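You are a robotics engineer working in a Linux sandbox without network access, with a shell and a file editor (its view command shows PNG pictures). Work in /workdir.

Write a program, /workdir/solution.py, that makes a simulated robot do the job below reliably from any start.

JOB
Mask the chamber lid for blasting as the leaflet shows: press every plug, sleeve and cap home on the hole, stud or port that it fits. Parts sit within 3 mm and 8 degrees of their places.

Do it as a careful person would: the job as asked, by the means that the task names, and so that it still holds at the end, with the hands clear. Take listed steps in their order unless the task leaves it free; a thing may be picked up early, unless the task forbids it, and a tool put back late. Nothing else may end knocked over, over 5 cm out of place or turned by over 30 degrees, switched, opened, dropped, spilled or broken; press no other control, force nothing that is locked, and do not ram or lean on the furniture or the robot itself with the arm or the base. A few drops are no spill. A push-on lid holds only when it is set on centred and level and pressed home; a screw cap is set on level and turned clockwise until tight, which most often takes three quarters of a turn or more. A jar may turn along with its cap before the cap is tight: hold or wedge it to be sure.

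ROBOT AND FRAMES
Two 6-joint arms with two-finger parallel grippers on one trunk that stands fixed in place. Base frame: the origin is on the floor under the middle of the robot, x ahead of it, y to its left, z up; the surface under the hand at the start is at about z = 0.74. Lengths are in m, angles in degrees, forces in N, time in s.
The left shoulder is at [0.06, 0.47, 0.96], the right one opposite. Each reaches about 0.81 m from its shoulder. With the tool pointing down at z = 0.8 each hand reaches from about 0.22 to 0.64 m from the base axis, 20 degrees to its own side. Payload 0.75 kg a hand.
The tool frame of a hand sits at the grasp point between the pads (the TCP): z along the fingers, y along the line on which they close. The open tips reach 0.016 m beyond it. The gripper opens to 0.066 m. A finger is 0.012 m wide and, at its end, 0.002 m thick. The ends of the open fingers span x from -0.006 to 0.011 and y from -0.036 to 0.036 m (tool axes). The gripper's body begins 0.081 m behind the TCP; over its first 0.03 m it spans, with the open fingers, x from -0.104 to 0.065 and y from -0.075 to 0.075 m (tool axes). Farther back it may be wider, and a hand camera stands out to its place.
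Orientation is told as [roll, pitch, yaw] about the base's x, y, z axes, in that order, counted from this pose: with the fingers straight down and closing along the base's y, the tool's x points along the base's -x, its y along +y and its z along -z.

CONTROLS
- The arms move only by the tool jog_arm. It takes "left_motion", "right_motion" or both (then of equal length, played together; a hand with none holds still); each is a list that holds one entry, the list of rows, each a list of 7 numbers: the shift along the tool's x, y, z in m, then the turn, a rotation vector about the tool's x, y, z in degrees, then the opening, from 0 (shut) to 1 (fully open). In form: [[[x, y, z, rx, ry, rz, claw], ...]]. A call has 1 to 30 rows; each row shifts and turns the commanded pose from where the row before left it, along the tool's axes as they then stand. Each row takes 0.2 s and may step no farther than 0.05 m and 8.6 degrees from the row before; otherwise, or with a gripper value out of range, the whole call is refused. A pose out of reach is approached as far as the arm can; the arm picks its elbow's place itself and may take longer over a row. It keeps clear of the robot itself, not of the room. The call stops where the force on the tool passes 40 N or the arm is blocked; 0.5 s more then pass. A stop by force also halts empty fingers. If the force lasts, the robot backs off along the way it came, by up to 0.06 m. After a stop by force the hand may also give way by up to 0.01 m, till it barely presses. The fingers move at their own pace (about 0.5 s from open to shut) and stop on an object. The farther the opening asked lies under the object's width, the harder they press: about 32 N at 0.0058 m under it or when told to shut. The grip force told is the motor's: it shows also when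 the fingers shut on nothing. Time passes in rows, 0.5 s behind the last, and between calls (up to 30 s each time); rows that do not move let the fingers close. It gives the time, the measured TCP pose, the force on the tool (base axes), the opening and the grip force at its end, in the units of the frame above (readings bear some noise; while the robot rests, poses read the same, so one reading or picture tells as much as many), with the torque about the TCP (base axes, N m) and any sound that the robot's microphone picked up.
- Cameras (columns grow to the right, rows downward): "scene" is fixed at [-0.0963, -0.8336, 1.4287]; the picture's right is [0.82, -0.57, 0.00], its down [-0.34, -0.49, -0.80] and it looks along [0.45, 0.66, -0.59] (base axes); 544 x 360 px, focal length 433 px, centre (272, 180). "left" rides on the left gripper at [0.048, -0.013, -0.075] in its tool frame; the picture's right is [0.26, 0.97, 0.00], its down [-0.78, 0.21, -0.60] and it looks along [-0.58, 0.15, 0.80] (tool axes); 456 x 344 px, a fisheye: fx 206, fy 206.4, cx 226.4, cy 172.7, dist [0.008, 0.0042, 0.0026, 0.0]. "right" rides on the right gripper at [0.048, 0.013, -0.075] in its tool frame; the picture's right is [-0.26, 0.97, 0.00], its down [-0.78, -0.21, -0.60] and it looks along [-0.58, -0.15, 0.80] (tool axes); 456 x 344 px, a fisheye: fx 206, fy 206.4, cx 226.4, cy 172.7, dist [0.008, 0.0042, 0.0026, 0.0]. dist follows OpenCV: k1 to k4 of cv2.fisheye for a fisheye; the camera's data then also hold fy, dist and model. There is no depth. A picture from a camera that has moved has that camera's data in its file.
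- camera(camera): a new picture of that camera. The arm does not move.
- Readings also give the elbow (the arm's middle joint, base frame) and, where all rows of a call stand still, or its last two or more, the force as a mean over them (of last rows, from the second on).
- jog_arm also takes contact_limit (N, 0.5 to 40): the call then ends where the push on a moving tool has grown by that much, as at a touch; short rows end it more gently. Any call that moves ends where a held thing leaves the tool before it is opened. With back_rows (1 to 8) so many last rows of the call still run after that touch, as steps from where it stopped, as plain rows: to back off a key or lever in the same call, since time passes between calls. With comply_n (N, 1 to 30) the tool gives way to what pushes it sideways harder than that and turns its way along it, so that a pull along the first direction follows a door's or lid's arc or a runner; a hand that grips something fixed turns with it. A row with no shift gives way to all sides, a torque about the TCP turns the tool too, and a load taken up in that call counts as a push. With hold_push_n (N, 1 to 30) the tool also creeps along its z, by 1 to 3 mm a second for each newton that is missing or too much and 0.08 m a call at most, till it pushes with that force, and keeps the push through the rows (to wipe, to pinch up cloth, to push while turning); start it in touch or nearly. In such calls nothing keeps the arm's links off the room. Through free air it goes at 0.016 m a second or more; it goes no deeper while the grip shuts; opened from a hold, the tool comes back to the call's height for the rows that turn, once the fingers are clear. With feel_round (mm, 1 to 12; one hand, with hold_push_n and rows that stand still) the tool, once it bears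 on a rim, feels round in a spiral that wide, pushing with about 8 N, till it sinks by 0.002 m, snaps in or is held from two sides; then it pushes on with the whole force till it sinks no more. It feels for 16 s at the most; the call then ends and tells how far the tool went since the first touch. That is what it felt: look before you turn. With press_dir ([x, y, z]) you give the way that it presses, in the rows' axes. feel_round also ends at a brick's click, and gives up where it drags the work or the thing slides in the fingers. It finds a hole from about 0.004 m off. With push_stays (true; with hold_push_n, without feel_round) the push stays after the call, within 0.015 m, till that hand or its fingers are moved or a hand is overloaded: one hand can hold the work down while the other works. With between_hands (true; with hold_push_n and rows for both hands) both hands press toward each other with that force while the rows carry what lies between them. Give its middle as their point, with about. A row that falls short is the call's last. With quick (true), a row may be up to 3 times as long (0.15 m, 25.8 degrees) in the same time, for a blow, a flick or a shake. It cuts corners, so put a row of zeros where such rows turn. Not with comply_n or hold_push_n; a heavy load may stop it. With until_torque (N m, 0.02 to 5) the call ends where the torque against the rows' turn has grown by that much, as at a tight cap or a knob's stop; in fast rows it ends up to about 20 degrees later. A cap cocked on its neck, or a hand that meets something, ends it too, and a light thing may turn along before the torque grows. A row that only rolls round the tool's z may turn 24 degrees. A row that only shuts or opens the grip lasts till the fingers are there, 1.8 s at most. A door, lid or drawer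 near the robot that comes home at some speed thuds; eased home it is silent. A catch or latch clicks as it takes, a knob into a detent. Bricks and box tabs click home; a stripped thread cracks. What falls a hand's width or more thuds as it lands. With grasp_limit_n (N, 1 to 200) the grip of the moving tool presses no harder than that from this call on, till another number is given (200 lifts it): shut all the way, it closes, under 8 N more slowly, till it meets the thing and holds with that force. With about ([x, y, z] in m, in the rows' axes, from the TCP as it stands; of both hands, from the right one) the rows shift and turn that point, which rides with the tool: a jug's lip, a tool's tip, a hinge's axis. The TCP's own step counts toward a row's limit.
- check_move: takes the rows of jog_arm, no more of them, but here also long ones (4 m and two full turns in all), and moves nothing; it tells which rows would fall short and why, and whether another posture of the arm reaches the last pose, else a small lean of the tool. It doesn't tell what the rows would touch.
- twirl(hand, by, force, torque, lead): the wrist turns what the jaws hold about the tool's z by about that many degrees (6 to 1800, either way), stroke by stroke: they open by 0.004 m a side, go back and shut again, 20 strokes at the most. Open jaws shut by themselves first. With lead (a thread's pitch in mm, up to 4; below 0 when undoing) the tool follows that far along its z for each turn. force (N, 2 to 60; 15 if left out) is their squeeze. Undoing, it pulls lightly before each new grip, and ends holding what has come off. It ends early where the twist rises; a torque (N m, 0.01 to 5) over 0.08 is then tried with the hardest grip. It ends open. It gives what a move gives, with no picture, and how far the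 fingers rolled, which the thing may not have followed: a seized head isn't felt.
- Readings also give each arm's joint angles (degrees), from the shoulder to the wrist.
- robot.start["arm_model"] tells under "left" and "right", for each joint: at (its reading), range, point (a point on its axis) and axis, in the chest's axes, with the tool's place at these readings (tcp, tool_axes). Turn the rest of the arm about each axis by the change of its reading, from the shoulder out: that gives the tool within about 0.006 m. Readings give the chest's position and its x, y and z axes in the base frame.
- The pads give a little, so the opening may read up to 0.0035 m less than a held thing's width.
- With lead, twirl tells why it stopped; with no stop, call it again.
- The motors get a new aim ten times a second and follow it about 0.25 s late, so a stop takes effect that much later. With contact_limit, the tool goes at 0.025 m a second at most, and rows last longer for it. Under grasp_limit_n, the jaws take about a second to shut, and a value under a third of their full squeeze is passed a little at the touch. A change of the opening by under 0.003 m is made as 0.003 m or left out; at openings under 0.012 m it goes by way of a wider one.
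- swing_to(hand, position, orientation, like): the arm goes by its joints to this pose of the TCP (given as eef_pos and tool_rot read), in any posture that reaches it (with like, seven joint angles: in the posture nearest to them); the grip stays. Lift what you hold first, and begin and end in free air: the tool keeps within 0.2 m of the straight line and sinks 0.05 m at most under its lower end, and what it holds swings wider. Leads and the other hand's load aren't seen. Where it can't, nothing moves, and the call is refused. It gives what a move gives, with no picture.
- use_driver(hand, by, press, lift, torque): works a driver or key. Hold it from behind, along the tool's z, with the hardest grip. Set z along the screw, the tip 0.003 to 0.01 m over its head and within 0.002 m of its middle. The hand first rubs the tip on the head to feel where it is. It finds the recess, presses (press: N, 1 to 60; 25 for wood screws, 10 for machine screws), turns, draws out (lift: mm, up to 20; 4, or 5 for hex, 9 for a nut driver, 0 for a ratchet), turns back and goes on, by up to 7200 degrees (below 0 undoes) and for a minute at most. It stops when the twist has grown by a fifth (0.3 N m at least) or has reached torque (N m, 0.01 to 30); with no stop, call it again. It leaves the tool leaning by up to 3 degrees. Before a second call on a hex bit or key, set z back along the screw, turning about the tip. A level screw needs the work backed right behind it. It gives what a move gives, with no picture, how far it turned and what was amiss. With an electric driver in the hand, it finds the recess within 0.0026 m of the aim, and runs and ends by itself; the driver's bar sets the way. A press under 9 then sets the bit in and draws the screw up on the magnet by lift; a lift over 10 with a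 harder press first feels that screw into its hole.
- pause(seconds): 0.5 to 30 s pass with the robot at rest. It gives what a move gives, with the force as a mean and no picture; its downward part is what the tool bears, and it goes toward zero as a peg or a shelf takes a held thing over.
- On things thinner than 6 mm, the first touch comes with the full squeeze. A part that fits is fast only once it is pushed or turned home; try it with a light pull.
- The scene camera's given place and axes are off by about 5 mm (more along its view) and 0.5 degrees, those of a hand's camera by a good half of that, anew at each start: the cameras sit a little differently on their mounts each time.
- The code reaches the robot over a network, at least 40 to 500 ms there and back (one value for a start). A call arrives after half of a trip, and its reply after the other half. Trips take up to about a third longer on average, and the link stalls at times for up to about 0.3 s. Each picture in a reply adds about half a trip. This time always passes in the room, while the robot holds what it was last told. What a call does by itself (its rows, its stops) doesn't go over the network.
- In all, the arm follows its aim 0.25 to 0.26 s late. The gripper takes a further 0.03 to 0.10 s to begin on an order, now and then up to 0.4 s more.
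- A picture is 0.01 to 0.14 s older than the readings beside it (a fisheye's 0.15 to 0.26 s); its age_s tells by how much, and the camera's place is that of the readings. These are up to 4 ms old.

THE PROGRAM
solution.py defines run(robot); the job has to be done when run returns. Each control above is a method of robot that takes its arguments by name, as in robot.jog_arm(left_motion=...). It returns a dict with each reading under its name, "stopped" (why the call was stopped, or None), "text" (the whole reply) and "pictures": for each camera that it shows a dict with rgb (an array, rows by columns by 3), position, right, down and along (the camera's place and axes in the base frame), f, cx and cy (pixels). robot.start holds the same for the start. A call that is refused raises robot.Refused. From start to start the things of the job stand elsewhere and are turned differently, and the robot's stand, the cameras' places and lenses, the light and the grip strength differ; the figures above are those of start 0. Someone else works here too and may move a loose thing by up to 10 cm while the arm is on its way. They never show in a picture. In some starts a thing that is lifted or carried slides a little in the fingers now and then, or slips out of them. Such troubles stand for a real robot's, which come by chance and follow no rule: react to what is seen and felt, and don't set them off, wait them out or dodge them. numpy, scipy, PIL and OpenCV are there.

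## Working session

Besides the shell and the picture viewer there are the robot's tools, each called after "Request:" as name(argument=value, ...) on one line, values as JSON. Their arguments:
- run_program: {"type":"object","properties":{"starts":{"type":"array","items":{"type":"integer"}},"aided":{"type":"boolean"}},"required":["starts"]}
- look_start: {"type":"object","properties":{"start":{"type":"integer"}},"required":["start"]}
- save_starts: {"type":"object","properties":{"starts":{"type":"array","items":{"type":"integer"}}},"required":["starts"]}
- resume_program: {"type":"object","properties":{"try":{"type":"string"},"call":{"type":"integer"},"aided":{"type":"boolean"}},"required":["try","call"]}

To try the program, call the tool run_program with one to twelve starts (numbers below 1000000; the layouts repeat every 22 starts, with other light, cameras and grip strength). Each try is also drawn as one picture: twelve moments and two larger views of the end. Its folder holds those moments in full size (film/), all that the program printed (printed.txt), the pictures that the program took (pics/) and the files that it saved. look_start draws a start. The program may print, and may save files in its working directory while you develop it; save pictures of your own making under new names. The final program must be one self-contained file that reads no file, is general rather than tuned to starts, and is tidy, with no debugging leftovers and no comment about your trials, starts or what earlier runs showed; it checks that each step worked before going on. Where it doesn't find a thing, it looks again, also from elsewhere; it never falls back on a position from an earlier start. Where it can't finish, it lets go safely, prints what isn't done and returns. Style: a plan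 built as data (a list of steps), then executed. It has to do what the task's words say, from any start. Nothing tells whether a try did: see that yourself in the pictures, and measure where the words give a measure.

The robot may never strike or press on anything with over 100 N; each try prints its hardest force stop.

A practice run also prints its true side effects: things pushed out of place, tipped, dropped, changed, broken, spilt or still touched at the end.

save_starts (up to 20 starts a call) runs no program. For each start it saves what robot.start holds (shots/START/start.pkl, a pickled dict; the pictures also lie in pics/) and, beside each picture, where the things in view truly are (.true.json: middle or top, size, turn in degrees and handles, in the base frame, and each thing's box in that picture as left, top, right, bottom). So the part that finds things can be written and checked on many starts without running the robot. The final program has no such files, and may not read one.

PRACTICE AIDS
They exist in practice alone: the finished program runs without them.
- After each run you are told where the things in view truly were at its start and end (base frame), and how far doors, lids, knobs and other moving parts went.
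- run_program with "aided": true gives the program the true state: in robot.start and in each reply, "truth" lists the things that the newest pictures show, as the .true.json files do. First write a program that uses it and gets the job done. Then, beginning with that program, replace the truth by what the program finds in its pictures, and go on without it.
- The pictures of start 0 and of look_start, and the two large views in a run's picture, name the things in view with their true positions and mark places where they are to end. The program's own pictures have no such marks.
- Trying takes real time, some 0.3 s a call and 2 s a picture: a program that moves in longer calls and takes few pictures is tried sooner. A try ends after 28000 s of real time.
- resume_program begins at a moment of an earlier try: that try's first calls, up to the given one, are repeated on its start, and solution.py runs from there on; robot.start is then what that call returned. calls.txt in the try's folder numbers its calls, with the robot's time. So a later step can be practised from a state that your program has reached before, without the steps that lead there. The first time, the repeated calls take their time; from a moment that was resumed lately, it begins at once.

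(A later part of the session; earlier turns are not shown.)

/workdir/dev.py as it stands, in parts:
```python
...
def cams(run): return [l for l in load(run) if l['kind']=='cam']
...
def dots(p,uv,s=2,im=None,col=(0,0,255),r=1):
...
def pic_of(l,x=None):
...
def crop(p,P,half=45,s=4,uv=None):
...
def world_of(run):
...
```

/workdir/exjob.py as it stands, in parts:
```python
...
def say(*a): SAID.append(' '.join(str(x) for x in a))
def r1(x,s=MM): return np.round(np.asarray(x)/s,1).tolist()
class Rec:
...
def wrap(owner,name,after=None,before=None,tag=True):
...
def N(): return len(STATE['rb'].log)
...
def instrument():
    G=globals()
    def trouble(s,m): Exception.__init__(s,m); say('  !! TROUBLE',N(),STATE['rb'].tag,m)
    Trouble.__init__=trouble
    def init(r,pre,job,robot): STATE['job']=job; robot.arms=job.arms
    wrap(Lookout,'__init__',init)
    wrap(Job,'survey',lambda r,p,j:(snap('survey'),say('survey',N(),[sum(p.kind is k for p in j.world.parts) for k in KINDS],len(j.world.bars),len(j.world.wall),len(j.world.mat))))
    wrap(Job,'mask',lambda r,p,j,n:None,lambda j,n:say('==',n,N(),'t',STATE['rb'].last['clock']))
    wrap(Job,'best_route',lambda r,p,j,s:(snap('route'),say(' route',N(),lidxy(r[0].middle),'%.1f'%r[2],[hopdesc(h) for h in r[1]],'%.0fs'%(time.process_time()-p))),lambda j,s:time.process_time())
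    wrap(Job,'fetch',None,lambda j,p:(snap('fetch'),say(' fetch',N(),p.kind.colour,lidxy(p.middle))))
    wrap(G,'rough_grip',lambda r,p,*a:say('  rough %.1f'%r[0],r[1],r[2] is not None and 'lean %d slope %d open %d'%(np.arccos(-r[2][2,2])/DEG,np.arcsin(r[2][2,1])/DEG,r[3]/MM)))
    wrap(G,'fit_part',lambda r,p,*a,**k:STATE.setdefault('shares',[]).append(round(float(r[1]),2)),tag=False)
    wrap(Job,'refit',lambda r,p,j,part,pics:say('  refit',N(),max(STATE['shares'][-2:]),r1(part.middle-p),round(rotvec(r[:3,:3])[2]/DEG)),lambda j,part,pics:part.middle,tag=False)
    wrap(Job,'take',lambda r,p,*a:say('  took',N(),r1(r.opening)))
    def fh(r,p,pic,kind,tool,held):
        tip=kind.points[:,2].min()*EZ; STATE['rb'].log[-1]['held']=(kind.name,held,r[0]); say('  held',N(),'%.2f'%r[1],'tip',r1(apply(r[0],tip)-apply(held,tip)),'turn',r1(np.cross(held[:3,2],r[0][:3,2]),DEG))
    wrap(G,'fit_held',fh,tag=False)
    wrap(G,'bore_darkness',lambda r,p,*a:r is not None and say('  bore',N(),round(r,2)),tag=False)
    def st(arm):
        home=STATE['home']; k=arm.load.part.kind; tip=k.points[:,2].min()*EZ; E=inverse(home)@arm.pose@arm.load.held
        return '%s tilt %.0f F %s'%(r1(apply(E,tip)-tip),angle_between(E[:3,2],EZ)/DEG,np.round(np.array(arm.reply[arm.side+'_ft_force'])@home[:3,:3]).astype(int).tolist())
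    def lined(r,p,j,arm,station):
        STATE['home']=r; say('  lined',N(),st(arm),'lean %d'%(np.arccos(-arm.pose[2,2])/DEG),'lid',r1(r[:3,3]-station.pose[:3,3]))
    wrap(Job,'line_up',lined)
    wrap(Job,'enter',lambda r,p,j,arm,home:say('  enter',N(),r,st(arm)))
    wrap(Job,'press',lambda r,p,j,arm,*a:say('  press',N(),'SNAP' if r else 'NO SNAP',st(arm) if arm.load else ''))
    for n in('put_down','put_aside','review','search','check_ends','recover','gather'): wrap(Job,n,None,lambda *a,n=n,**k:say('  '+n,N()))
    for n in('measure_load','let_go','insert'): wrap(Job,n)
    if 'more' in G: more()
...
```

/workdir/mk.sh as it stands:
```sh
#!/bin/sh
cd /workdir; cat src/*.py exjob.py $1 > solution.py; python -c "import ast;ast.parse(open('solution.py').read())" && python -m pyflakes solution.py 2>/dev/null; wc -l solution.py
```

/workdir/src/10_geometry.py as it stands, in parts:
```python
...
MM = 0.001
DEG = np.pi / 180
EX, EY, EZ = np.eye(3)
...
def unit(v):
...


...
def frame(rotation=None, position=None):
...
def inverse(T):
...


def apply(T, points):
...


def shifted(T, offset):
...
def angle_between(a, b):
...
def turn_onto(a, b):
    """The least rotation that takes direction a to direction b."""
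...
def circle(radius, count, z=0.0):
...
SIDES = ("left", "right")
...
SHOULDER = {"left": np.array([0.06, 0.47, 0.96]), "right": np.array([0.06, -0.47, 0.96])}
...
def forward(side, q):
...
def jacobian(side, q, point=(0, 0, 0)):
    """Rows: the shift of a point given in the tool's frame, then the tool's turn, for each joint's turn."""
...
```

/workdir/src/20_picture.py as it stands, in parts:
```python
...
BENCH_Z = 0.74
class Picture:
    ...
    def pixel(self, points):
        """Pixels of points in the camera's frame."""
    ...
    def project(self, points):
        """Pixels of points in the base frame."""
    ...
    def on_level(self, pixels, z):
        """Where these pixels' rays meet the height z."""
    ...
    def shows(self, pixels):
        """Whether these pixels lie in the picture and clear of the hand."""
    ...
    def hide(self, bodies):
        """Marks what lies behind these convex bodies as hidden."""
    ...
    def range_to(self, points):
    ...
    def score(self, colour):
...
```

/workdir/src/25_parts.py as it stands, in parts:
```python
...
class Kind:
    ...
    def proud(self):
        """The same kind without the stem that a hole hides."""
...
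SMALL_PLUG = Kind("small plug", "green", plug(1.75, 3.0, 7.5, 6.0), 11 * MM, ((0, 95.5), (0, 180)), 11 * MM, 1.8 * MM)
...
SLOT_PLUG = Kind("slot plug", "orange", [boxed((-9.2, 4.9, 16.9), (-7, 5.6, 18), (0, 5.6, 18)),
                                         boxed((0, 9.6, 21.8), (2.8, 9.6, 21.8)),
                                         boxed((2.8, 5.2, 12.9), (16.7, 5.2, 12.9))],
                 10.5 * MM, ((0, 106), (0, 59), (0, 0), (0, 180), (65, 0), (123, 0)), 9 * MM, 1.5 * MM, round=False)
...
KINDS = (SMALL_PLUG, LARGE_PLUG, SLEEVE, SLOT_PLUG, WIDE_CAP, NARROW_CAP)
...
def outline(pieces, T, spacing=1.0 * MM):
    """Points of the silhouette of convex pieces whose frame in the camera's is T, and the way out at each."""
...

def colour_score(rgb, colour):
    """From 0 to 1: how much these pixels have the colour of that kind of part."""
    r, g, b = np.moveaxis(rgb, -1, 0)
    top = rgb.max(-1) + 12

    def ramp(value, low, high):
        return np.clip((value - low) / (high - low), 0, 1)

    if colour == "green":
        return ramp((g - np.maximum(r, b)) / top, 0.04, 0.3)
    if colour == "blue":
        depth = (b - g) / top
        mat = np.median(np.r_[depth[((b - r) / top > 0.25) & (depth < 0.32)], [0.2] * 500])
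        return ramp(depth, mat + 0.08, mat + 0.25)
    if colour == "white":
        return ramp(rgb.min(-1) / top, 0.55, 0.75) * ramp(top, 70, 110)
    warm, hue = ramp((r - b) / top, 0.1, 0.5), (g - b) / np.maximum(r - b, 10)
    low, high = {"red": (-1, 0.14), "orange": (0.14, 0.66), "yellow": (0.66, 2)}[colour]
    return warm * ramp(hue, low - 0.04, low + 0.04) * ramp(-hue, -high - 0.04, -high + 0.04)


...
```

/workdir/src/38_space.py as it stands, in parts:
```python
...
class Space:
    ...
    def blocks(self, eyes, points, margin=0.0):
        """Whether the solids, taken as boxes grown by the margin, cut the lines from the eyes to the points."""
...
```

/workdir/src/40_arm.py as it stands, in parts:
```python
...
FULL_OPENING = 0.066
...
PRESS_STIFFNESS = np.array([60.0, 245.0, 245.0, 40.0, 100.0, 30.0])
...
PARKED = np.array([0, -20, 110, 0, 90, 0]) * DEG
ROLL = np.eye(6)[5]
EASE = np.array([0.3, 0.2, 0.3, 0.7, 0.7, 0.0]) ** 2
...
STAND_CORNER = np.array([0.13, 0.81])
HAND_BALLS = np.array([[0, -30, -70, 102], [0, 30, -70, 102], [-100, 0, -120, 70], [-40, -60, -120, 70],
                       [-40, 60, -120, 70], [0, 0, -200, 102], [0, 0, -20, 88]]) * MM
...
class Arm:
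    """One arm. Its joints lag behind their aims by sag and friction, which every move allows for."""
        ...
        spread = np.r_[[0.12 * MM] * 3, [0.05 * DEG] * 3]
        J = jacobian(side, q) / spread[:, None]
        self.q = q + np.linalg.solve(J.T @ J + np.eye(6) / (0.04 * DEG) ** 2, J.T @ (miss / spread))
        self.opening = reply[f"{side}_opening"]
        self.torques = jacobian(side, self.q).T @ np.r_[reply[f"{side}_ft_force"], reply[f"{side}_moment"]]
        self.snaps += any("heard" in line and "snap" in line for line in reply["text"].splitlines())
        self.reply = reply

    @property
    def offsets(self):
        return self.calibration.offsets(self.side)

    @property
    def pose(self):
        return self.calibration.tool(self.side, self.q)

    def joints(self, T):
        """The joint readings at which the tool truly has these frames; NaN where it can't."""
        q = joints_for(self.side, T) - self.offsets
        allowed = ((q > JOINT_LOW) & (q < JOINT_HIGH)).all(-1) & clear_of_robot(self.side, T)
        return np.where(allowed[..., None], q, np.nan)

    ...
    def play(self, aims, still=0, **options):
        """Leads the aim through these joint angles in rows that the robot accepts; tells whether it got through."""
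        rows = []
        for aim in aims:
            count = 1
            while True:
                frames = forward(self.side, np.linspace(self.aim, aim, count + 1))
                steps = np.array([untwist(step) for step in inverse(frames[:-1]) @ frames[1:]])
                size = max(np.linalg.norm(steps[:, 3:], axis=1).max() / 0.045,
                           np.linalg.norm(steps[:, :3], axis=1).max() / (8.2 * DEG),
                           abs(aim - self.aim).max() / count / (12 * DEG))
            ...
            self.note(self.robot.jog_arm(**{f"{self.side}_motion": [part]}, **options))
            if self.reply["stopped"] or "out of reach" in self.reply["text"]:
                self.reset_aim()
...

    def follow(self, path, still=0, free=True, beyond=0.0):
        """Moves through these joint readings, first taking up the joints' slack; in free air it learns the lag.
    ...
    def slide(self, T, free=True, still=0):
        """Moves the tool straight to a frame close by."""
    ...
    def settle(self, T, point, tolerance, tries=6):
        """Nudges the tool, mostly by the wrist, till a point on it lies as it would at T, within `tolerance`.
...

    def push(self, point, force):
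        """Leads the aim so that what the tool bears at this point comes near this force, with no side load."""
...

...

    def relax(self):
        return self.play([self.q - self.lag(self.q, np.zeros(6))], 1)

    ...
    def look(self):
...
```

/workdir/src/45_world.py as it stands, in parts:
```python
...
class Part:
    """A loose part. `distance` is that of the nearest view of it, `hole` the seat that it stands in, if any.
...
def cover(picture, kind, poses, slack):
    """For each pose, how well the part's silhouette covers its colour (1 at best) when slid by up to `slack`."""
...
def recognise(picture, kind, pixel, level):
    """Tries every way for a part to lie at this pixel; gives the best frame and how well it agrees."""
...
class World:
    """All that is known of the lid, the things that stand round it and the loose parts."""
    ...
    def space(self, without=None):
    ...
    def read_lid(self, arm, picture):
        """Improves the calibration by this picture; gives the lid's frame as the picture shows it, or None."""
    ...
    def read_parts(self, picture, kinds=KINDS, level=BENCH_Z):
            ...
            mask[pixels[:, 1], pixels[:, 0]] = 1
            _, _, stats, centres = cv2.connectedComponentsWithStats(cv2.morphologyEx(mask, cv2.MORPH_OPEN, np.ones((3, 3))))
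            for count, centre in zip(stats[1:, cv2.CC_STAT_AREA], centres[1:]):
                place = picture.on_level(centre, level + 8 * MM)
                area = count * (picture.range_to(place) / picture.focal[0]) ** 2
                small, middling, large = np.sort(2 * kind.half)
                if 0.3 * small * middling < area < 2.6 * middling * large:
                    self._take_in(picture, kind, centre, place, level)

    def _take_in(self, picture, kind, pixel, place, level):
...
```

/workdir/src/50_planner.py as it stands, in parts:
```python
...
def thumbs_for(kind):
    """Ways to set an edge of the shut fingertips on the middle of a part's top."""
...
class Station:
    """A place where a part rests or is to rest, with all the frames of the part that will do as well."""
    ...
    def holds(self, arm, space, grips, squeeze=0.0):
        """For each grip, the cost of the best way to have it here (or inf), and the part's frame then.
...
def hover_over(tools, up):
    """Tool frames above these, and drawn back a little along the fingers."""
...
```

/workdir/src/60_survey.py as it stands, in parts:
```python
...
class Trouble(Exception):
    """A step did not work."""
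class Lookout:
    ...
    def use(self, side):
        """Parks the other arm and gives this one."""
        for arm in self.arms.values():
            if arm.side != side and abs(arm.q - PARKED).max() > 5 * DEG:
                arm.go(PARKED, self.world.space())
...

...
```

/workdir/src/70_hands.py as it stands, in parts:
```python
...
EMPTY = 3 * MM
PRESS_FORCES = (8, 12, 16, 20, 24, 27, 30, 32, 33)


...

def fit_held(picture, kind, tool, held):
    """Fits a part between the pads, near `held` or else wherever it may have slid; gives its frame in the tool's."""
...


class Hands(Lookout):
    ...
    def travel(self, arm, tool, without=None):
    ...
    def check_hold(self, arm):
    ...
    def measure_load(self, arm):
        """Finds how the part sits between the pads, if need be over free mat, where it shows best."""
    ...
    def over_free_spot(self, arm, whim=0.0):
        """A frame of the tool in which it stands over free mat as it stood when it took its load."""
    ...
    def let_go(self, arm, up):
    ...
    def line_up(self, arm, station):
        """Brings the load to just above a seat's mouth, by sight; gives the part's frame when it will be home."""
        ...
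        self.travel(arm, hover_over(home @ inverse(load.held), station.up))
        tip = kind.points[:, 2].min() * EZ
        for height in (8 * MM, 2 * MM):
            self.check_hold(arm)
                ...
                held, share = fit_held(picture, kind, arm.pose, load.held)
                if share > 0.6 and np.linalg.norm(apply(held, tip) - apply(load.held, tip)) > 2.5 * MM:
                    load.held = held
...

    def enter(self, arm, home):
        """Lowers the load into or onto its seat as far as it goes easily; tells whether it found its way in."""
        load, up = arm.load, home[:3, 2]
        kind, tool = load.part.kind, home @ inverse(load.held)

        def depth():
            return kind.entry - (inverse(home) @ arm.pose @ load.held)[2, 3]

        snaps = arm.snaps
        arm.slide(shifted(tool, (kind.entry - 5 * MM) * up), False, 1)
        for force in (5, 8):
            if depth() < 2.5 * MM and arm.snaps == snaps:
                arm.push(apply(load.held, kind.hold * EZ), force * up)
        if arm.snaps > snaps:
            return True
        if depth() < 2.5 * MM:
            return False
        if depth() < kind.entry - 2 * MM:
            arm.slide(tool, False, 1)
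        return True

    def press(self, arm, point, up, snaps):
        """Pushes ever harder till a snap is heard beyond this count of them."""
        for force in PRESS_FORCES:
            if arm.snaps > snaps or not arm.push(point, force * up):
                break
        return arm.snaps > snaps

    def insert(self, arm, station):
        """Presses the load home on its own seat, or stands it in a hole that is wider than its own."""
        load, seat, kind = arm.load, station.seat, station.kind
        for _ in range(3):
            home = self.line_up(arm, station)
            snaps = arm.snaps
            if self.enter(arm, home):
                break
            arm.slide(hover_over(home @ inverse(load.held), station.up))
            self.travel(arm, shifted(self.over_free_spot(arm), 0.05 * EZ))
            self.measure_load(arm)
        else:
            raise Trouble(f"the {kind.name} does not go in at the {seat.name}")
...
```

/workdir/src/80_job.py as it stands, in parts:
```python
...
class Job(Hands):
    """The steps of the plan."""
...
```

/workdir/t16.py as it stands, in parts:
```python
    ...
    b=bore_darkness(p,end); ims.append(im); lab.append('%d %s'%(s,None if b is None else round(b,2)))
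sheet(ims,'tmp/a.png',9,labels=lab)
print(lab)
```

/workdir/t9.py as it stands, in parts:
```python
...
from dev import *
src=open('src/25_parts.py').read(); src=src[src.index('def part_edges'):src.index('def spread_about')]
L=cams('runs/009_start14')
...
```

```bash
cd /workdir; python - <<'E'
p='src/70_hands.py'; s=open(p).read()
a=s.index('    def enter(self, arm, home):')
s=s[:a]+'''    def enter(self, arm, home):
        """Lowers the load into or onto its seat, feeling round if need be; tells whether it found its way in."""
        load, up, snaps = arm.load, home[:3, 2], arm.snaps
        kind, tool = load.part.kind, home @ inverse(load.held)

        def inside():
            return arm.snaps > snaps or height_over(home, arm) < kind.entry - INSIDE

        arm.slide(shifted(tool, (kind.entry - 5 * MM) * up), False, 1)
        for force, radius in FEELING:
            if not inside():
                arm.bear(apply(load.held, kind.tip), force * up, radius, apply(home, kind.tip))
        if not inside():
            height = height_over(home, arm)
            arm.slide(shifted(arm.pose, 7 * MM * up), False, 1)
            return height_over(home, arm) < height + 2.5 * MM
        if arm.snaps == snaps and height_over(home, arm) > 3 * MM:
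            arm.slide(tool, False, 1)
        return True

    def press(self, arm, point, home, pushes, snaps):
        """Pushes ever harder till a snap is heard beyond this count of them, or the point has passed its home."""
        for force, radius in pushes:
            passed = apply(inverse(home) @ arm.pose, point)[2] < -(2 + 0.08 * force) * MM
            if arm.snaps > snaps or passed or not arm.bear(point, force * home[:3, 2], radius):
                break
        return arm.snaps > snaps

    def insert(self, arm, station):
        """Stands the load in a seat and, if that is its own, presses it as hard as the grip allows."""
        load, seat, kind = arm.load, station.seat, station.kind
        for _ in range(3):
            home = self.line_up(arm, station)
            snaps = arm.snaps
            if self.enter(arm, home):
                break
            arm.slide(hover_over(home @ inverse(load.held), station.up))
            self.travel(arm, shifted(self.over_free_spot(arm), 0.05 * EZ))
            self.measure_load(arm)
        else:
            raise Trouble(f"the {kind.name} does not go in at the {seat.name}")
        self.check_hold(arm)
        if seat.kind is kind:
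            hold = kind.hold * EZ
            seat.filled = self.press(arm, apply(load.held, hold), home @ frame(None, hold), PUSHES_IN_GRIP, snaps)
        if not seat.filled:
            load.part.pose, load.part.hole = home, seat
            self.world.parts.append(load.part)
        self.let_go(arm, station.up)

    def thumb(self, part):
        """Presses a part that stands in its own seat home from above, with the shut fingertips."""
        world, seat, kind = self.world, part.hole, part.kind
        station, grips, options = Station(kind, world.lid @ seat.home, seat), thumbs_for(kind), []
        for side, arm in self.arms.items():
            costs, frames = station.holds(arm, world.space(part), grips, 2 * MM)
            costs += grips.costs + part.failures * self.chance.random(len(costs)) + 0.8 * arm.parked
            options += zip(costs, itertools.repeat(side), grips.frames, frames)
        cost, side, grip, home = min(options, key=lambda option: option[0])
        if np.isinf(cost):
            raise Trouble(f"the {seat.name} can't be pressed on")
        arm, on_lid, point = self.use(side), inverse(world.lid) @ home, apply(inverse(grip), kind.top)
        arm.claw = 0.0
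        self.travel(arm, hover_over(home @ grip, station.up))
        picture = arm.look()
        picture.hide([apply(part.pose, piece) for piece in kind.proud.pieces])
        lid = world.read_lid(arm, picture)
        home = (world.lid if lid is None else lid) @ on_lid
        above = shifted(home @ grip, 9 * MM * station.up)
        arm.slide(above, still=1)
        arm.settle(above, point, (np.eye(3) - 0.7 * np.outer(station.up, station.up)) / (0.8 * MM))
        snaps = arm.snaps
        arm.slide(home @ grip, False, 1)
        seat.filled = self.press(arm, point, home @ frame(None, kind.top), PUSHES_ON_TOP, snaps)
        if seat.filled:
            world.parts.remove(part)
        arm.relax()
        arm.slide(hover_over(arm.pose, station.up), still=1)
'''
s=s.replace('''PRESS_FORCES = (8, 12, 16, 20, 24, 27, 30, 32, 33)
''','''INSIDE = 3.2 * MM
# Pushes: a force, and the radius of the circles that the hand makes meanwhile.
FEELING = ((6, 0), (5, 1.5 * MM), (6, 2.5 * MM), (11, 1.2 * MM), (6, 3.5 * MM))
PUSHES_IN_GRIP = ((9, 0), (13, 0), (16, 0), (14, 1 * MM))
PUSHES_ON_TOP = ((10, 0), (16, 0), (21, 0), (25, 0), (28, 0), (22, 1 * MM), (30, 0), (33, 0))
''')
s=s.replace('''def fit_held(''','''def height_over(home, arm):
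    """How far the load is above this frame, going by the arm's joints."""
    return (inverse(home) @ arm.pose @ arm.load.held)[2, 3]


def fit_held(''')
s=s.replace('''        tip = kind.points[:, 2].min() * EZ
''','').replace("apply(held, tip) - apply(load.held, tip)) > 2.5 * MM","apply(held, kind.tip) - apply(load.held, kind.tip)) > 5 * MM").replace("apply(load.held, tip)","apply(load.held, kind.tip)")
open(p,'w').write(s)
p='src/40_arm.py'; s=open(p).read()
a=s.index('    def push(self'); b=s.index('    def relax(self')
s=s[:a]+'''    def bear(self, point, force, radius=0.0, centre=None):
        """Leads the aim so that the tool bears this force at a point, and no side load.

        With a radius, the point meanwhile spirals out that far from a centre and in again.
        """
        up, J = unit(force), jacobian(self.side, self.q + self.offsets, point)[:3]
        if not radius:
            aim = self.aim + 0.8 * (self.torques - J.T @ force) / PRESS_STIFFNESS
            return self.play([aim + DEG * ROLL, aim], 1)
        shift = np.zeros(3) if centre is None else centre - apply(self.pose, point)
        radii = radius * np.interp(np.arange(24), (0, 8, 16, 23), (0.2, 1, 1, 0))
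        shifts = shift - (shift @ up) * up + radii[:, None] * np.tile(circle(1, 8), (3, 1)) @ turn_onto(EZ, up).T
        path = self.q + shifts @ np.linalg.solve((J * EASE) @ J.T, J * EASE)
        flutter = np.outer(np.r_[np.arange(24) % 2, 0, 0], 1.2 * DEG * ROLL)
        return self.follow(path, 1, False, flutter - J.T @ force / PRESS_STIFFNESS)

'''+s[b:]
s=s.replace('''    def joints(self, T):''','''    @property
    def parked(self):
        return abs(self.q - PARKED).max() < 5 * DEG

    def joints(self, T):''')
open(p,'w').write(s)
p='src/60_survey.py'; s=open(p).read()
s=s.replace("if arm.side != side and abs(arm.q - PARKED).max() > 5 * DEG:","if arm.side != side and not arm.parked:")
open(p,'w').write(s)
E
cat > mkres.py <<'E'
# mkres.py RUN N -> res.py with state at call N (old-style worlds.pkl + log)
from dev import *
import base64
run,n=sys.argv[1],int(sys.argv[2]); L=load(run); W=[w for w in pickle.load(open(run+'/worlds.pkl','rb')) if w['n']<=n][-1]
W['x']=[c for c in L[:n] if c['kind']=='cam'][-1]['x']; hs=[c for c in L[:n] if 'held' in c]; W['held']=hs[-1]['held'] if hs else None
W['aim']={h:[c for c in L[:n] if c['kind']!='cam' and c['h']==h][-1]['aim'] for h in SIDES}
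open('res.py','w').write('''
import base64
W=pickle.loads(base64.b64decode(%r))
def restore(robot):
    j=STATE['job']=Job.__new__(Job); j.robot=robot; j.chance=np.random.default_rng(0); j.pictures=[]
    w=j.world=World(np.eye(4),W['leaflet']); c=w.calibration; c.x=W['x'].copy(); c.start=c.x.copy(); c.prior*=400; c.covariance=np.linalg.inv(c.prior)
    w.wall,w.bars,w.mat=W['wall'],W['bars'],W['mat']; w.parts=[Part(next(k for k in KINDS if k.name==n),P,d) for n,P,d in W['parts']]
    for s,f in zip(w.seats,W['filled']): s.filled=f
    keep=Arm.reset_aim; Arm.reset_aim=lambda s:None
    j.arms=robot.arms={h:Arm(robot,h,c) for h in SIDES}; Arm.reset_aim=keep
    for h,a in j.arms.items(): a.aim=W['aim'][h]; a.claw=0.0 if robot.start[h+'_grasp_force']>10 else a.opening/FULL_OPENING
    return j
'''%base64.b64encode(pickle.dumps(W)).decode())
E
python - <<'E'
p='/workdir/exjob.py'; s=open(p).read()
s=s.replace("say('  press',N(),'SNAP' if r else 'NO SNAP',st(arm) if arm.load else ''))","""say('  press',N(),'SNAP' if r else 'NO SNAP',st(arm) if arm.load else 'top %s F %s'%(r1(apply(inverse(a[1])@arm.pose,a[0])),np.round(np.array(arm.reply[arm.side+'_ft_force'])@a[1][:3,:3]).astype(int).tolist())))
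    wrap(Arm,'bear',lambda r,p,arm,pt,f,rad=0,*a:say('    bear',N(),round(np.linalg.norm(f)),rad/MM,st(arm) if arm.load else '%s %s'%(r1(apply(arm.pose,pt)-p),np.round(arm.reply[arm.side+'_ft_force']).astype(int).tolist())),lambda arm,pt,*a:apply(arm.pose,pt),tag=False)""")
s=s.replace("'recover','gather')","'recover','gather','thumb')")
open(p,'w').write(s)
E
python mkres.py runs/024_start20 92; cat res.py > ex10.py; cat >> ex10.py <<'E'
def real_run(robot):
    j=restore(robot); seat=j.world.seats[0]; part=[p for p in j.world.parts if p.kind is SMALL_PLUG and np.linalg.norm(p.pose[:3,3]-(j.world.lid@seat.home)[:3,3])<.005][0]; part.hole=seat
    j.thumb(part); say(seat.filled)
E
./mk.sh ex10.py
```

```text
2024 solution.py
```

Request:
resume_program(try="024_start20", call=92)

```text
start 20: the program ran to its end; ended at 226 s after 10 calls; force stops 0; side effects: none; picture: runs/025_start20/film.png
truly, at the start (base frame, m): small masking plug middle [0.503, 0.39, 0.747], turned -66.0 degrees; small masking plug middle [0.389, 0.381, 0.747], turned 112.0 degrees; small masking plug middle [0.428, 0.05, 0.747], turned 174.0 degrees; small masking plug middle [0.444, 0.007, 0.747], turned 13.0 degrees; large masking plug middle [0.367, -0.37, 0.749], turned -125.0 degrees; large masking plug middle [0.346, -0.21, 0.749], turned -112.0 degrees; stud sleeve middle [0.638, 0.406, 0.747], turned -115.0 degrees; stud sleeve middle [0.517, 0.258, 0.747], turned 96.0 degrees; slot plug middle [0.361, -0.11, 0.749], turned 153.0 degrees; wide port cap middle [0.638, 0.224, 0.747], turned 147.0 degrees; wide port cap middle [0.507, -0.334, 0.747], turned 178.0 degrees; narrow port cap middle [0.529, 0.319, 0.747], turned -98.0 degrees; narrow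 port cap middle [0.378, -0.266, 0.747], turned -17.0 degrees
truly, at the end (base frame, m): small masking plug middle [0.599, 0.114, 0.78], turned 97.0 degrees; small masking plug middle [0.389, 0.381, 0.747], turned 112.0 degrees; small masking plug middle [0.428, 0.05, 0.747], turned 174.0 degrees; small masking plug middle [0.444, 0.007, 0.747], turned 13.0 degrees; large masking plug middle [0.367, -0.37, 0.749], turned -125.0 degrees; large masking plug middle [0.346, -0.21, 0.749], turned -112.0 degrees; large masking plug middle [0.577, -0.449, 0.749], turned -104.0 degrees; stud sleeve middle [0.638, 0.406, 0.747], turned -115.0 degrees; stud sleeve middle [0.517, 0.258, 0.747], turned 96.0 degrees; slot plug middle [0.361, -0.11, 0.749], turned 153.0 degrees; wide port cap middle [0.638, 0.224, 0.747], turned 147.0 degrees; wide port cap middle [0.507, -0.334, 0.747], turned 178.0 degrees; narrow port cap middle [0.529, 0.319, 0.747], turned -98.0 degrees; narrow port cap middle [0.378, -0.266, 0.747], turned -17.0 degrees; leaflet middle [0.74, -0.257, 0.873], turned -98.0 degrees
```

```bash
cd /workdir; cat runs/025_start20/say.txt
```

```text
  thumb 0
    bear 6 10 0.0 [0.1, 0.8, -0.1] [-1, 0, 10]
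    bear 7 16 0.0 [0.3, 1.3, -0.4] [4, -1, 14]
    bear 8 21 0.0 [-0.9, 0.7, -2.9] [-1, 0, 18]
  press 8 SNAP top [0.7, 1.8, 1.1] F [-1, 0, 18]
True
END 10 t 225.8 cpu 1 unfilled ['rear right corner hole', 'front left corner hole', 'front right corner hole', 'middle front hole', 'left front hole', 'right front hole', 'left stud', 'right stud', 'slot', 'left upright port', 'right upright port', 'left slanted port', 'right slanted port']
```

```bash
cd /workdir
cat > t24.py <<'E'
from dev import *
run=sys.argv[1]; L=load(run); ims=[]
for n in map(int,sys.argv[2:]):
    l=L[n-1]; p=pic_of(l); im=cv2.resize(p.rgb[...,::-1],None,fx=1.3,fy=1.3,interpolation=cv2.INTER_CUBIC)
    if 'held' in l:
        k=next(k for k in KINDS if k.name==l['held'][0]); T=inverse(p.pose)@p.tool@l['held'][2]; im=dots(p,p.pixel(apply(T,outline(k.pieces,T,2*MM)[0])),1.3,im,(0,255,0),.7)
    cv2.putText(im,str(n),(5,20),0,.7,(0,255,255),2); ims.append(im)
while len(ims)%3: ims.append(0*ims[0])
cv2.imwrite('tmp/a.png',np.vstack([np.hstack(ims[i:i+3]) for i in range(0,len(ims),3)]))
E
python t24.py runs/024_start17 534 536 538 596 735 895
```

```text
(no output)
```

View /workdir/tmp/a.png

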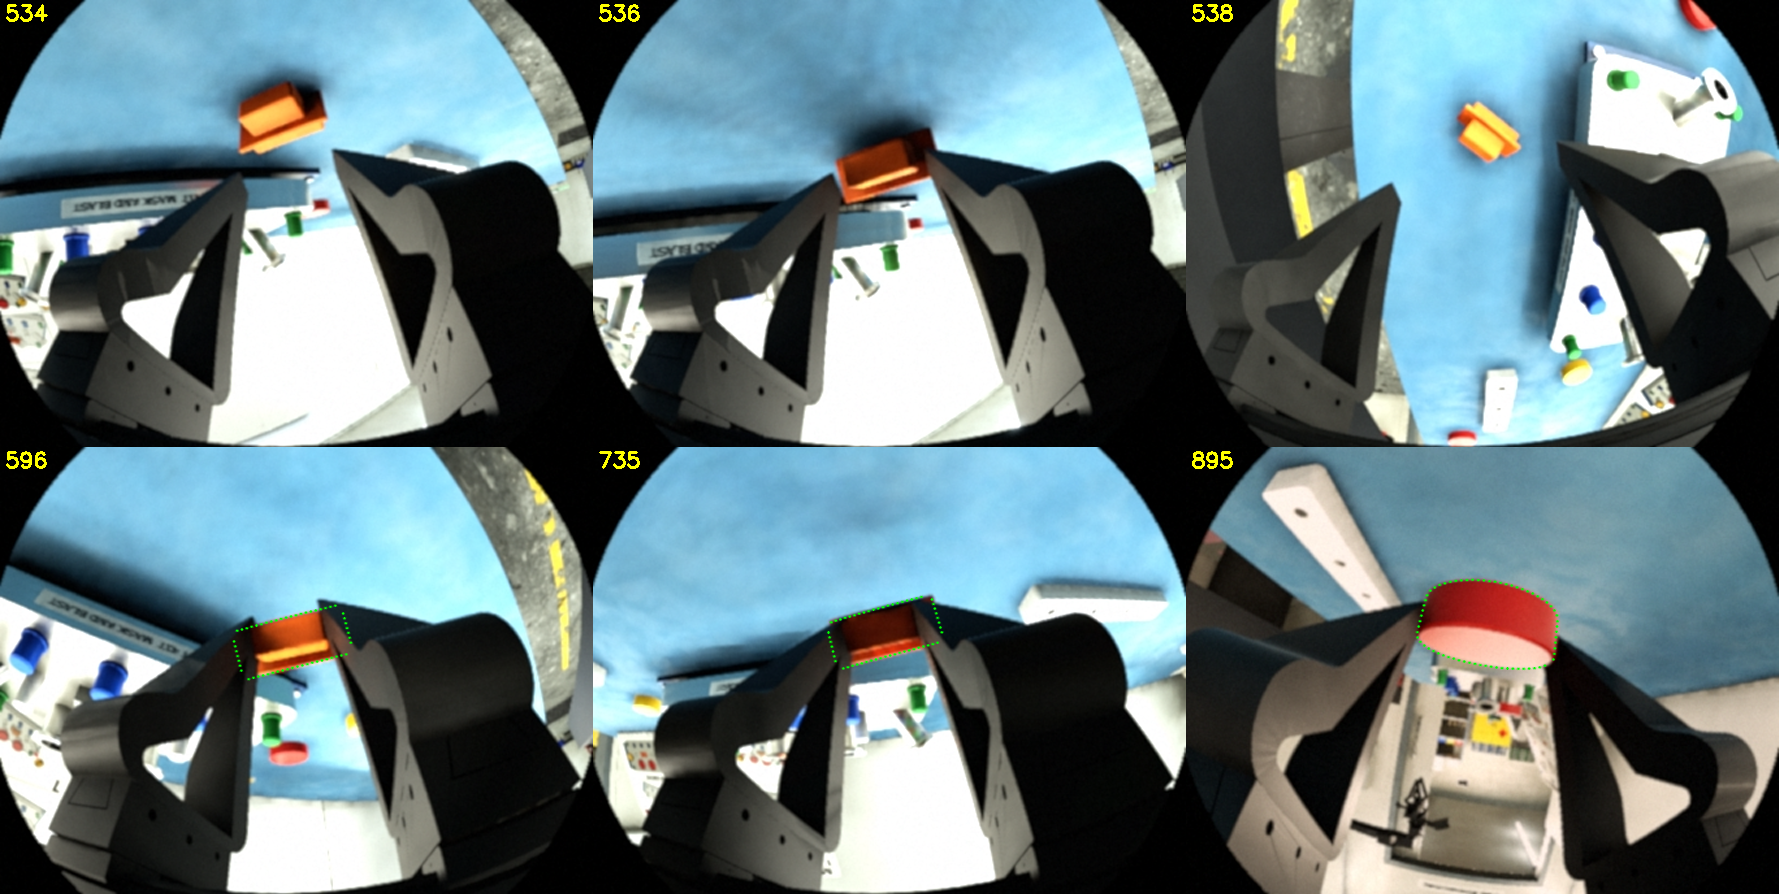

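```bash
cd /workdir; cat t15.py | head -30; cat > t25.py <<'E'
from dev import *
import collections
H=collections.defaultdict(list)
for run in sorted(glob.glob('runs/02[012]_*')):
    try: w=world_of(run)
    except Exception: continue
    for l in cams(run):
        p=pic_of(l,w.calibration.x)
        for part in w.parts:
            if part.kind.colour in('red','orange','yellow') and p.range_to(part.middle)<.33:
                if w.space(part).blocks(p.pose[:3,3],part.middle,.01): continue
                m=np.zeros(p.hidden.shape,np.uint8)
                uv=p.project(apply(part.pose,part.kind.points))
                if not p.shows(uv).all(): continue
                for pc in part.kind.pieces: cv2.fillConvexPoly(m,cv2.convexHull(p.project(apply(part.pose,pc)).round().astype(np.int32)),1)
                m=cv2.erode(m,np.ones((5,5)))>0; r,g,b=p.smooth[m].T; top=p.smooth[m].max(1)+12 if m.any() else 0
                ok=(r-b)/top>.15
                if ok.sum()<20: continue
                hue=((g-b)/np.maximum(r-b,10))[ok]; H[part.kind.colour].append([*np.percentile(hue,[10,50,90]),*np.percentile(((r-b)/top),[10,50])])
for k,v in H.items(): print(k,len(v)); print(np.round(np.percentile(v,[0,2,10,50,90,98,100],axis=0).T,2))
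E
python t25.py
```

```text
from dev import *
import multiprocessing as mp
def one(run):
    w=world_of(run); w.parts=[]; d=pickle.load(open(run+'/world.pkl','rb'))
    for l in cams(run): w.read_parts(pic_of(l,w.calibration.x))
    d['parts']=[(p.kind.name,p.pose,p.distance) for p in w.parts]; pickle.dump(d,open(run+'/world.pkl','wb'))
    return run,[sum(p.kind is k for p in w.parts) for k in KINDS],[(p.kind.colour,round(angle_between(p.pose[:3,2],EZ)/DEG)) for p in w.parts if abs(p.pose[2,2]-np.cos(p.kind.rests[0][1]*DEG))>.2],round(max(p.distance for p in w.parts),2)
for r in mp.Pool(2).map(one,sys.argv[1:]): print(*r)
orange 11
[[0.22 0.23 0.26 0.33 0.38 0.38 0.38]
 [0.32 0.33 0.37 0.4  0.51 0.53 0.54]
 [0.36 0.37 0.42 0.46 0.61 0.62 0.62]
 [0.66 0.67 0.7  0.73 0.8  0.8  0.8 ]
 [0.74 0.75 0.76 0.78 0.83 0.84 0.84]]
```

```bash
cd /workdir; sed -i 's/part.middle,.01)/part.middle,.004)/' t25.py; python t25.py
```

```text
red 197
[[-0.04 -0.02 -0.    0.02  0.05  0.07  0.09]
 [-0.    0.03  0.03  0.05  0.06  0.08  0.11]
 [ 0.01  0.03  0.03  0.05  0.07  0.09  0.11]
 [ 0.21  0.54  0.63  0.7   0.75  0.76  0.79]
 [ 0.54  0.6   0.65  0.73  0.78  0.8   0.82]]
yellow 150
[[0.69 0.72 0.75 0.83 0.93 1.   1.01]
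 [0.77 0.81 0.83 0.89 1.   1.   1.02]
 [0.78 0.81 0.84 0.9  1.   1.02 1.03]
 [0.06 0.21 0.49 0.64 0.7  0.73 0.74]
 [0.23 0.45 0.56 0.66 0.74 0.77 0.77]]
orange 90
[[0.16 0.2  0.26 0.32 0.39 0.43 0.46]
 [0.32 0.32 0.35 0.39 0.48 0.53 0.54]
 [0.36 0.36 0.38 0.45 0.56 0.63 0.66]
 [0.29 0.44 0.63 0.72 0.76 0.8  0.82]
 [0.64 0.67 0.71 0.77 0.81 0.84 0.86]]
```

```bash
cd /workdir; cat >> dev.py <<'E'
def world_at(run,n):
    d=[w for w in pickle.load(open(run+'/worlds.pkl','rb')) if w['n']<=n][-1]; w=World(np.eye(4),d['leaflet']); w.calibration.x=d['x']; w.wall,w.bars,w.mat=d['wall'],d['bars'],d['mat']
    for s,f in zip(w.seats,d['filled']): s.filled=f
    w.parts=[Part(next(k for k in KINDS if k.name==n),P,ds) for n,P,ds in d['parts']]; return w
def outl(p,k,pose,sp=1.5):
    T=inverse(p.pose)@pose; return p.pixel(apply(T,outline(k.pieces,T,sp*MM)[0]))
def grid_of(ims,n,f='tmp/a.png'):
    ims=list(ims)
    while len(ims)%n: ims.append(0*ims[0])
    cv2.imwrite(f,np.vstack([np.hstack(ims[i:i+n]) for i in range(0,len(ims),n)]))
E
cat > t26.py <<'E'
from dev import *
run=sys.argv[1]; L=load(run); ims=[]; w=world_at(run,532); part=[p for p in w.parts if p.kind is SLOT_PLUG][0]
for n in (534,536,538,586,588):
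    l=L[n-1]; p=pic_of(l); pose,q=recognise(p,SLOT_PLUG,p.project(part.middle),BENCH_Z); print(n,q,angle_between(pose[:3,2],EZ)/DEG,cover(p,SLOT_PLUG,[pose],0)[0][0],angle_between(part.pose[:3,2],EZ)/DEG)
    ims.append(crop(p,part.middle,42,4,[outl(p,SLOT_PLUG,pose),outl(p,SLOT_PLUG,part.pose)])); p.rgb=np.repeat((p.score('orange')*255).astype(np.uint8)[...,None],3,2); ims.append(crop(p,part.middle,42,4))
grid_of(ims[::2]+ims[1::2],5)
E
python t26.py runs/024_start17
```

```text
534 0.701717903113497 107.25368524456141 0.701717903113497 105.22660669841454
536 0.6180851063829788 105.83338094216754 0.8278828367620112 105.22660669841454
538 0.41254377467753 123.25396649889475 0.41254377467753 105.22660669841454
586 0.6258122289145078 60.97145599779878 0.6258122289145078 105.22660669841454
588 0.7479585778485682 57.657689001285995 0.7479585778485682 105.22660669841454
```

View /workdir/tmp/a.png

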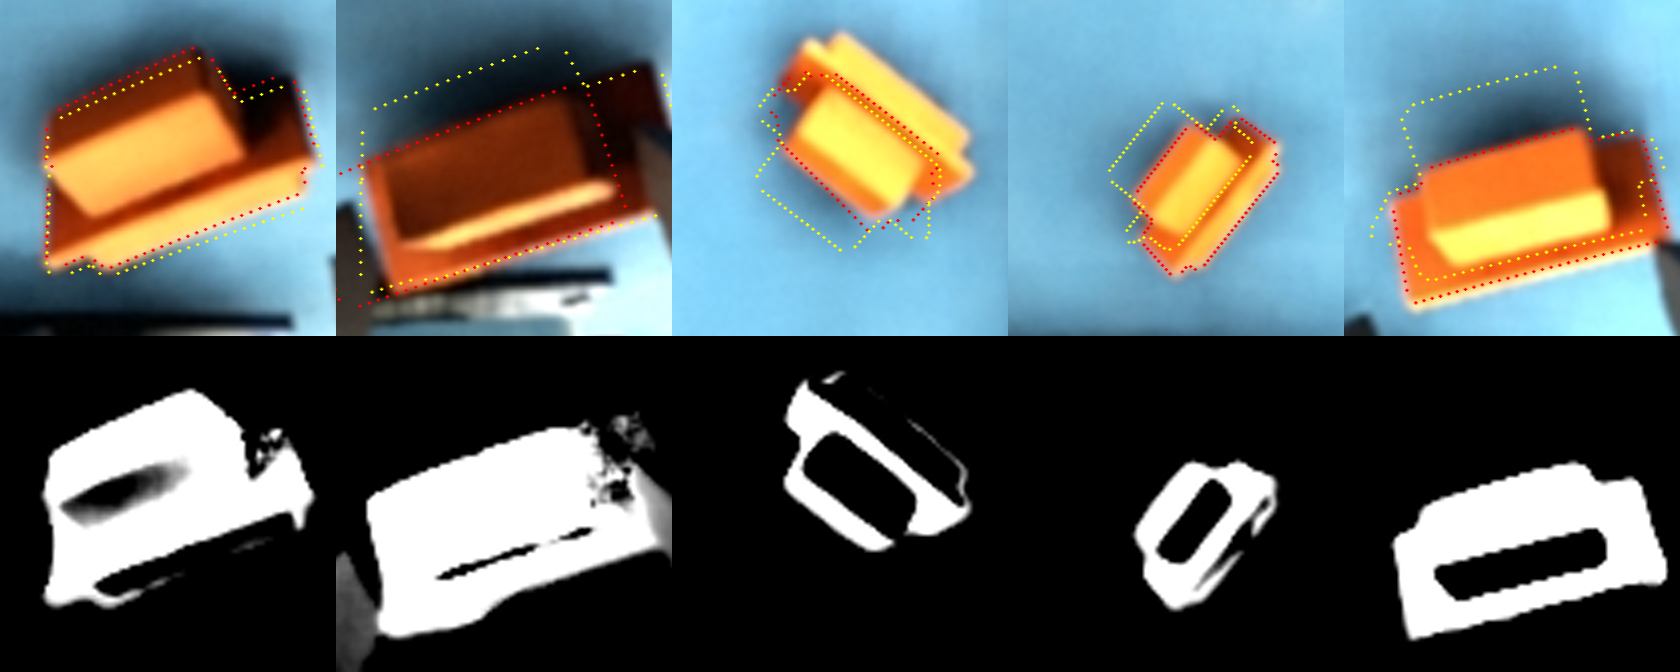

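```bash
cd /workdir; python - <<'E'
p='src/25_parts.py'; s=open(p).read()
s=s.replace('''def colour_score(rgb, colour):''','''HUES = {"red": (-1, 0.13), "orange": (0.13, 0.6), "yellow": (0.6, 2)}


def hue_of(rgb):
    """From 0 for red to 1 for yellow."""
    return (rgb[..., 1] - rgb[..., 2]) / np.maximum(rgb[..., 0] - rgb[..., 2], 10)


def colour_score(rgb, colour):''')
s=s.replace('''    warm, hue = ramp((r - b) / top, 0.1, 0.5), (g - b) / np.maximum(r - b, 10)
    low, high = {"red": (-1, 0.14), "orange": (0.14, 0.66), "yellow": (0.66, 2)}[colour]
    return warm * ramp(hue, low - 0.04, low + 0.04) * ramp(-hue, -high - 0.04, -high + 0.04)
''','''    hue, (low, high) = hue_of(rgb), HUES[colour]
    glare = 0.5 * ramp(r, 225, 245)
    return ramp((r - b) / top, 0.1, 0.4) * ramp(hue, low - 0.1, low) * ramp(high + glare - hue, -0.2, -0.1)
''')
open(p,'w').write(s)
p='src/45_world.py'; s=open(p).read()
s=s.replace('''            _, _, stats, centres = cv2.connectedComponentsWithStats(cv2.morphologyEx(mask, cv2.MORPH_OPEN, np.ones((3, 3))))
            for count, centre in zip(stats[1:, cv2.CC_STAT_AREA], centres[1:]):
                place = picture.on_level(centre, level + 8 * MM)
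                area = count * (picture.range_to(place) / picture.focal[0]) ** 2
                small, middling, large = np.sort(2 * kind.half)
                if 0.3 * small * middling < area < 2.6 * middling * large:
                    self._take_in(picture, kind, centre, place, level)
''','''            count, labels, stats, centres = cv2.connectedComponentsWithStats(
                cv2.morphologyEx(mask, cv2.MORPH_OPEN, np.ones((3, 3))))
            small, middling, large = np.sort(2 * kind.half)
            low, high = HUES.get(kind.colour, (-np.inf, np.inf))
            for k in range(1, count):
                place = picture.on_level(centres[k], level + 8 * MM)
                area = stats[k, cv2.CC_STAT_AREA] * (picture.range_to(place) / picture.focal[0]) ** 2
                if (0.3 * small * middling < area < 2.6 * middling * large
                        and low < np.percentile(hue_of(picture.smooth[labels == k]), 12) < high):
                    self._take_in(picture, kind, centres[k], place, level)
''')
open(p,'w').write(s)
E
python t26.py runs/024_start17
cat > t27.py <<'E'
from dev import *
import collections,multiprocessing as mp
G=float(sys.argv[1])
def one(run):
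    out=[]; ref=None
    for n,l in enumerate(load(run)):
        if 'held' not in l: continue
        k=next(k for k in KINDS if k.name==l['held'][0]); p=pic_of(l); p.sharp=(255*(p.sharp/255)**G).astype(np.float32)
        h,sh=fit_held(p,k,p.tool,l['held'][1])
        if l['tag']=='measure_load': ref=(k,h,sh,n); out.append((k.colour,'mat',sh,*((apply(h,k.tip)-apply(l['held'][1],k.tip))/MM)))
        elif ref and ref[0] is k and sh>.55: out.append((k.colour,'lid',sh,*((apply(h,k.tip)-apply(ref[1],k.tip))/MM)))
    return out
D=collections.defaultdict(list)
for o in mp.Pool(2).map(one,['runs/024_start17','runs/024_start13','runs/024_start20']):
    for r in o: D[r[:2]].append(r[2:])
for k in sorted(D): v=np.array(D[k]); m=np.median(v,0); print(k,len(v),np.round(m,2),np.round(1.48*np.median(abs(v-m),0),2))
E
for g in 1 2.2; do echo G $g; python t27.py $g; done
```

```text
534 0.9052796794673375 107.67108062067992 0.9052796794673375 105.22660669841454
536 0.8074074074074075 105.83707945417476 0.8872670205353929 105.22660669841454
538 0.9229606744234425 59.654811290573356 0.9229606744234425 105.22660669841454
586 0.910283785939209 61.024623633890684 0.910283785939209 105.22660669841454
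588 0.9443787037888822 58.66833463498945 0.9443787037888822 105.22660669841454
G 1
('blue', 'lid') 51 [ 0.78 -0.44 -0.31  1.27] [0.07 0.57 0.32 2.07]
('blue', 'mat') 42 [ 1.   -0.19  0.03  0.15] [0.   1.09 0.52 2.13]
('green', 'lid') 34 [ 0.96 -0.65  0.21  1.17] [0.05 0.55 0.34 1.25]
('green', 'mat') 28 [ 0.98 -0.1   0.02  0.02] [0.04 0.72 0.3  1.34]
('orange', 'lid') 89 [ 0.87 -0.62 -0.24  1.62] [0.07 0.38 0.11 0.67]
('orange', 'mat') 62 [ 0.96  0.06  0.02 -0.17] [0.03 0.14 0.08 0.43]
('red', 'lid') 20 [ 0.93 -0.03 -0.05  0.2 ] [0.1  0.15 0.06 0.2 ]
('red', 'mat') 24 [ 0.98 -0.25  0.1   0.26] [0.03 0.43 0.24 0.87]
('white', 'mat') 15 [ 0.96 -0.02 -0.06 -0.24] [0.03 0.6  0.39 1.04]
('yellow', 'lid') 15 [ 0.91 -0.15  0.04  0.42] [0.11 0.21 0.15 0.43]
('yellow', 'mat') 9 [0.99 0.03 0.01 0.04] [0.02 0.82 0.06 0.66]
G 2.2
('blue', 'lid') 49 [ 0.77 -0.2  -0.21  0.94] [0.08 0.54 0.34 1.69]
('blue', 'mat') 42 [ 0.99  0.1   0.09 -0.23] [0.01 1.02 0.53 2.42]
('green', 'lid') 34 [ 0.92 -0.27  0.08  0.56] [0.06 0.64 0.22 0.81]
('green', 'mat') 28 [ 0.98  0.21 -0.12 -0.72] [0.03 0.5  0.3  1.24]
('orange', 'lid') 89 [ 0.83 -0.23 -0.11  0.86] [0.08 0.3  0.14 0.69]
('orange', 'mat') 62 [ 0.97  0.02  0.03 -0.46] [0.04 0.24 0.1  0.63]
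('red', 'lid') 20 [ 0.92 -0.05 -0.02  0.13] [0.09 0.12 0.06 0.14]
('red', 'mat') 24 [ 0.97  0.05 -0.02 -0.01] [0.04 0.27 0.22 0.75]
('white', 'mat') 15 [ 0.96 -0.03 -0.06  0.16] [0.06 0.78 0.45 0.81]
('yellow', 'lid') 15 [ 0.84 -0.06  0.02  0.11] [0.14 0.25 0.07 0.35]
('yellow', 'mat') 9 [ 0.98 -0.07  0.01  0.04] [0.03 0.72 0.09 0.97]
```

```bash
cd /workdir; cat > t28.py <<'E'
from dev import *
def margin(side,T):
    balls = HAND_BALLS[:, :3] @ T[..., :3, :3].swapaxes(-1, -2) + T[..., None, :3, 3]
    stand = np.linalg.norm(np.maximum(balls[..., ::2] - STAND_CORNER, 0), axis=-1)
    foot = balls - SHOULDER[side]; foot[..., 2] = np.maximum(foot[..., 2], 0)
    return np.minimum(stand, np.linalg.norm(foot, axis=-1) - 0.065) - HAND_BALLS[:, 3]
ok=[]
for run in sys.argv[1:]:
    for n,l in enumerate(load(run)):
        if l['kind']=='jog_arm' and l.get('aim') is not None:
            T=forward(l['h'],l['aim']); m=margin(l['h'],T)
            if 'out of reach' in l['r']['text']: print(run,n+1,[x for x in l['r']['text'].split('\n') if 'out of reach' in x][0][:400],np.round(m/MM),np.round(T[:3,3],3),np.round(l['aim']/DEG), np.round(apply(T,[0,0,-.2]),3))
            else: ok.append((m.min(),m.argmin(),run,n+1,*np.round(T[:3,3],3)))
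for o in sorted(ok)[:12]: print(o)
E
python t28.py runs/024_start*
```

```text
runs/024_start13 310 right hand out of reach, approached as far as the arm can: row 1 (row 1: the arm would meet the robot's body; short by 0.007 m and 1.0 degrees) [ 54.  24. 115.  97.  38. -17.  84.] [0.315 0.077 0.727] [ 75.  56.  78. -71.  33. 102.] [0.19  0.012 0.87 ]
runs/024_start13 361 right hand out of reach, approached as far as the arm can: row 29 (row 29: the arm would meet the robot's body; short by 0.005 m and 1.0 degrees) [48. 77. -1. 28. 79. 72. 95.] [0.321 0.006 0.836] [ 71.  32. 103. -82.  28. -72.] [ 0.196 -0.073  0.971]
runs/024_start20 1136 right hand out of reach, approached as far as the arm can: row 8 (row 8: joint 2 at its end (1 is at the shoulder); short by 0.005 m and 5.0 degrees) [205. 180. 148. 192. 143.  87. 247.] [0.481 0.029 0.817] [  58.   78.   63. -151.   82.  157.] [ 0.319 -0.05   0.731]
(np.float64(-0.013086682971049202), np.int64(5), 'runs/024_start13', 309, np.float64(0.316), np.float64(0.082), np.float64(0.735))
(np.float64(-0.007030161815109889), np.int64(5), 'runs/024_start13', 308, np.float64(0.32), np.float64(0.084), np.float64(0.743))
(np.float64(-0.002346780512709312), np.int64(5), 'runs/024_start13', 307, np.float64(0.32), np.float64(0.089), np.float64(0.752))
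(np.float64(5.071839789951016e-05), np.int64(0), 'runs/024_start13', 409, np.float64(0.219), np.float64(0.108), np.float64(0.837))
(np.float64(0.00023089708756503236), np.int64(5), 'runs/024_start13', 396, np.float64(0.323), np.float64(-0.001), np.float64(0.773))
(np.float64(0.00036274476599730543), np.int64(3), 'runs/024_start13', 234, np.float64(0.326), np.float64(0.051), np.float64(0.776))
(np.float64(0.0009658268981334317), np.int64(1), 'runs/024_start13', 1161, np.float64(0.261), np.float64(0.152), np.float64(0.766))
(np.float64(0.0014542661472069368), np.int64(0), 'runs/024_start13', 1224, np.float64(0.232), np.float64(-0.027), np.float64(0.758))
(np.float64(0.0014542661472069368), np.int64(0), 'runs/024_start13', 1225, np.float64(0.232), np.float64(-0.027), np.float64(0.758))
(np.float64(0.0015841690597895586), np.int64(1), 'runs/024_start13', 1163, np.float64(0.264), np.float64(0.149), np.float64(0.757))
(np.float64(0.0015841690597895586), np.int64(1), 'runs/024_start13', 1164, np.float64(0.264), np.float64(0.149), np.float64(0.757))
(np.float64(0.001840262656367081), np.int64(2), 'runs/024_start13', 117, np.float64(0.341), np.float64(0.265), np.float64(0.791))
```

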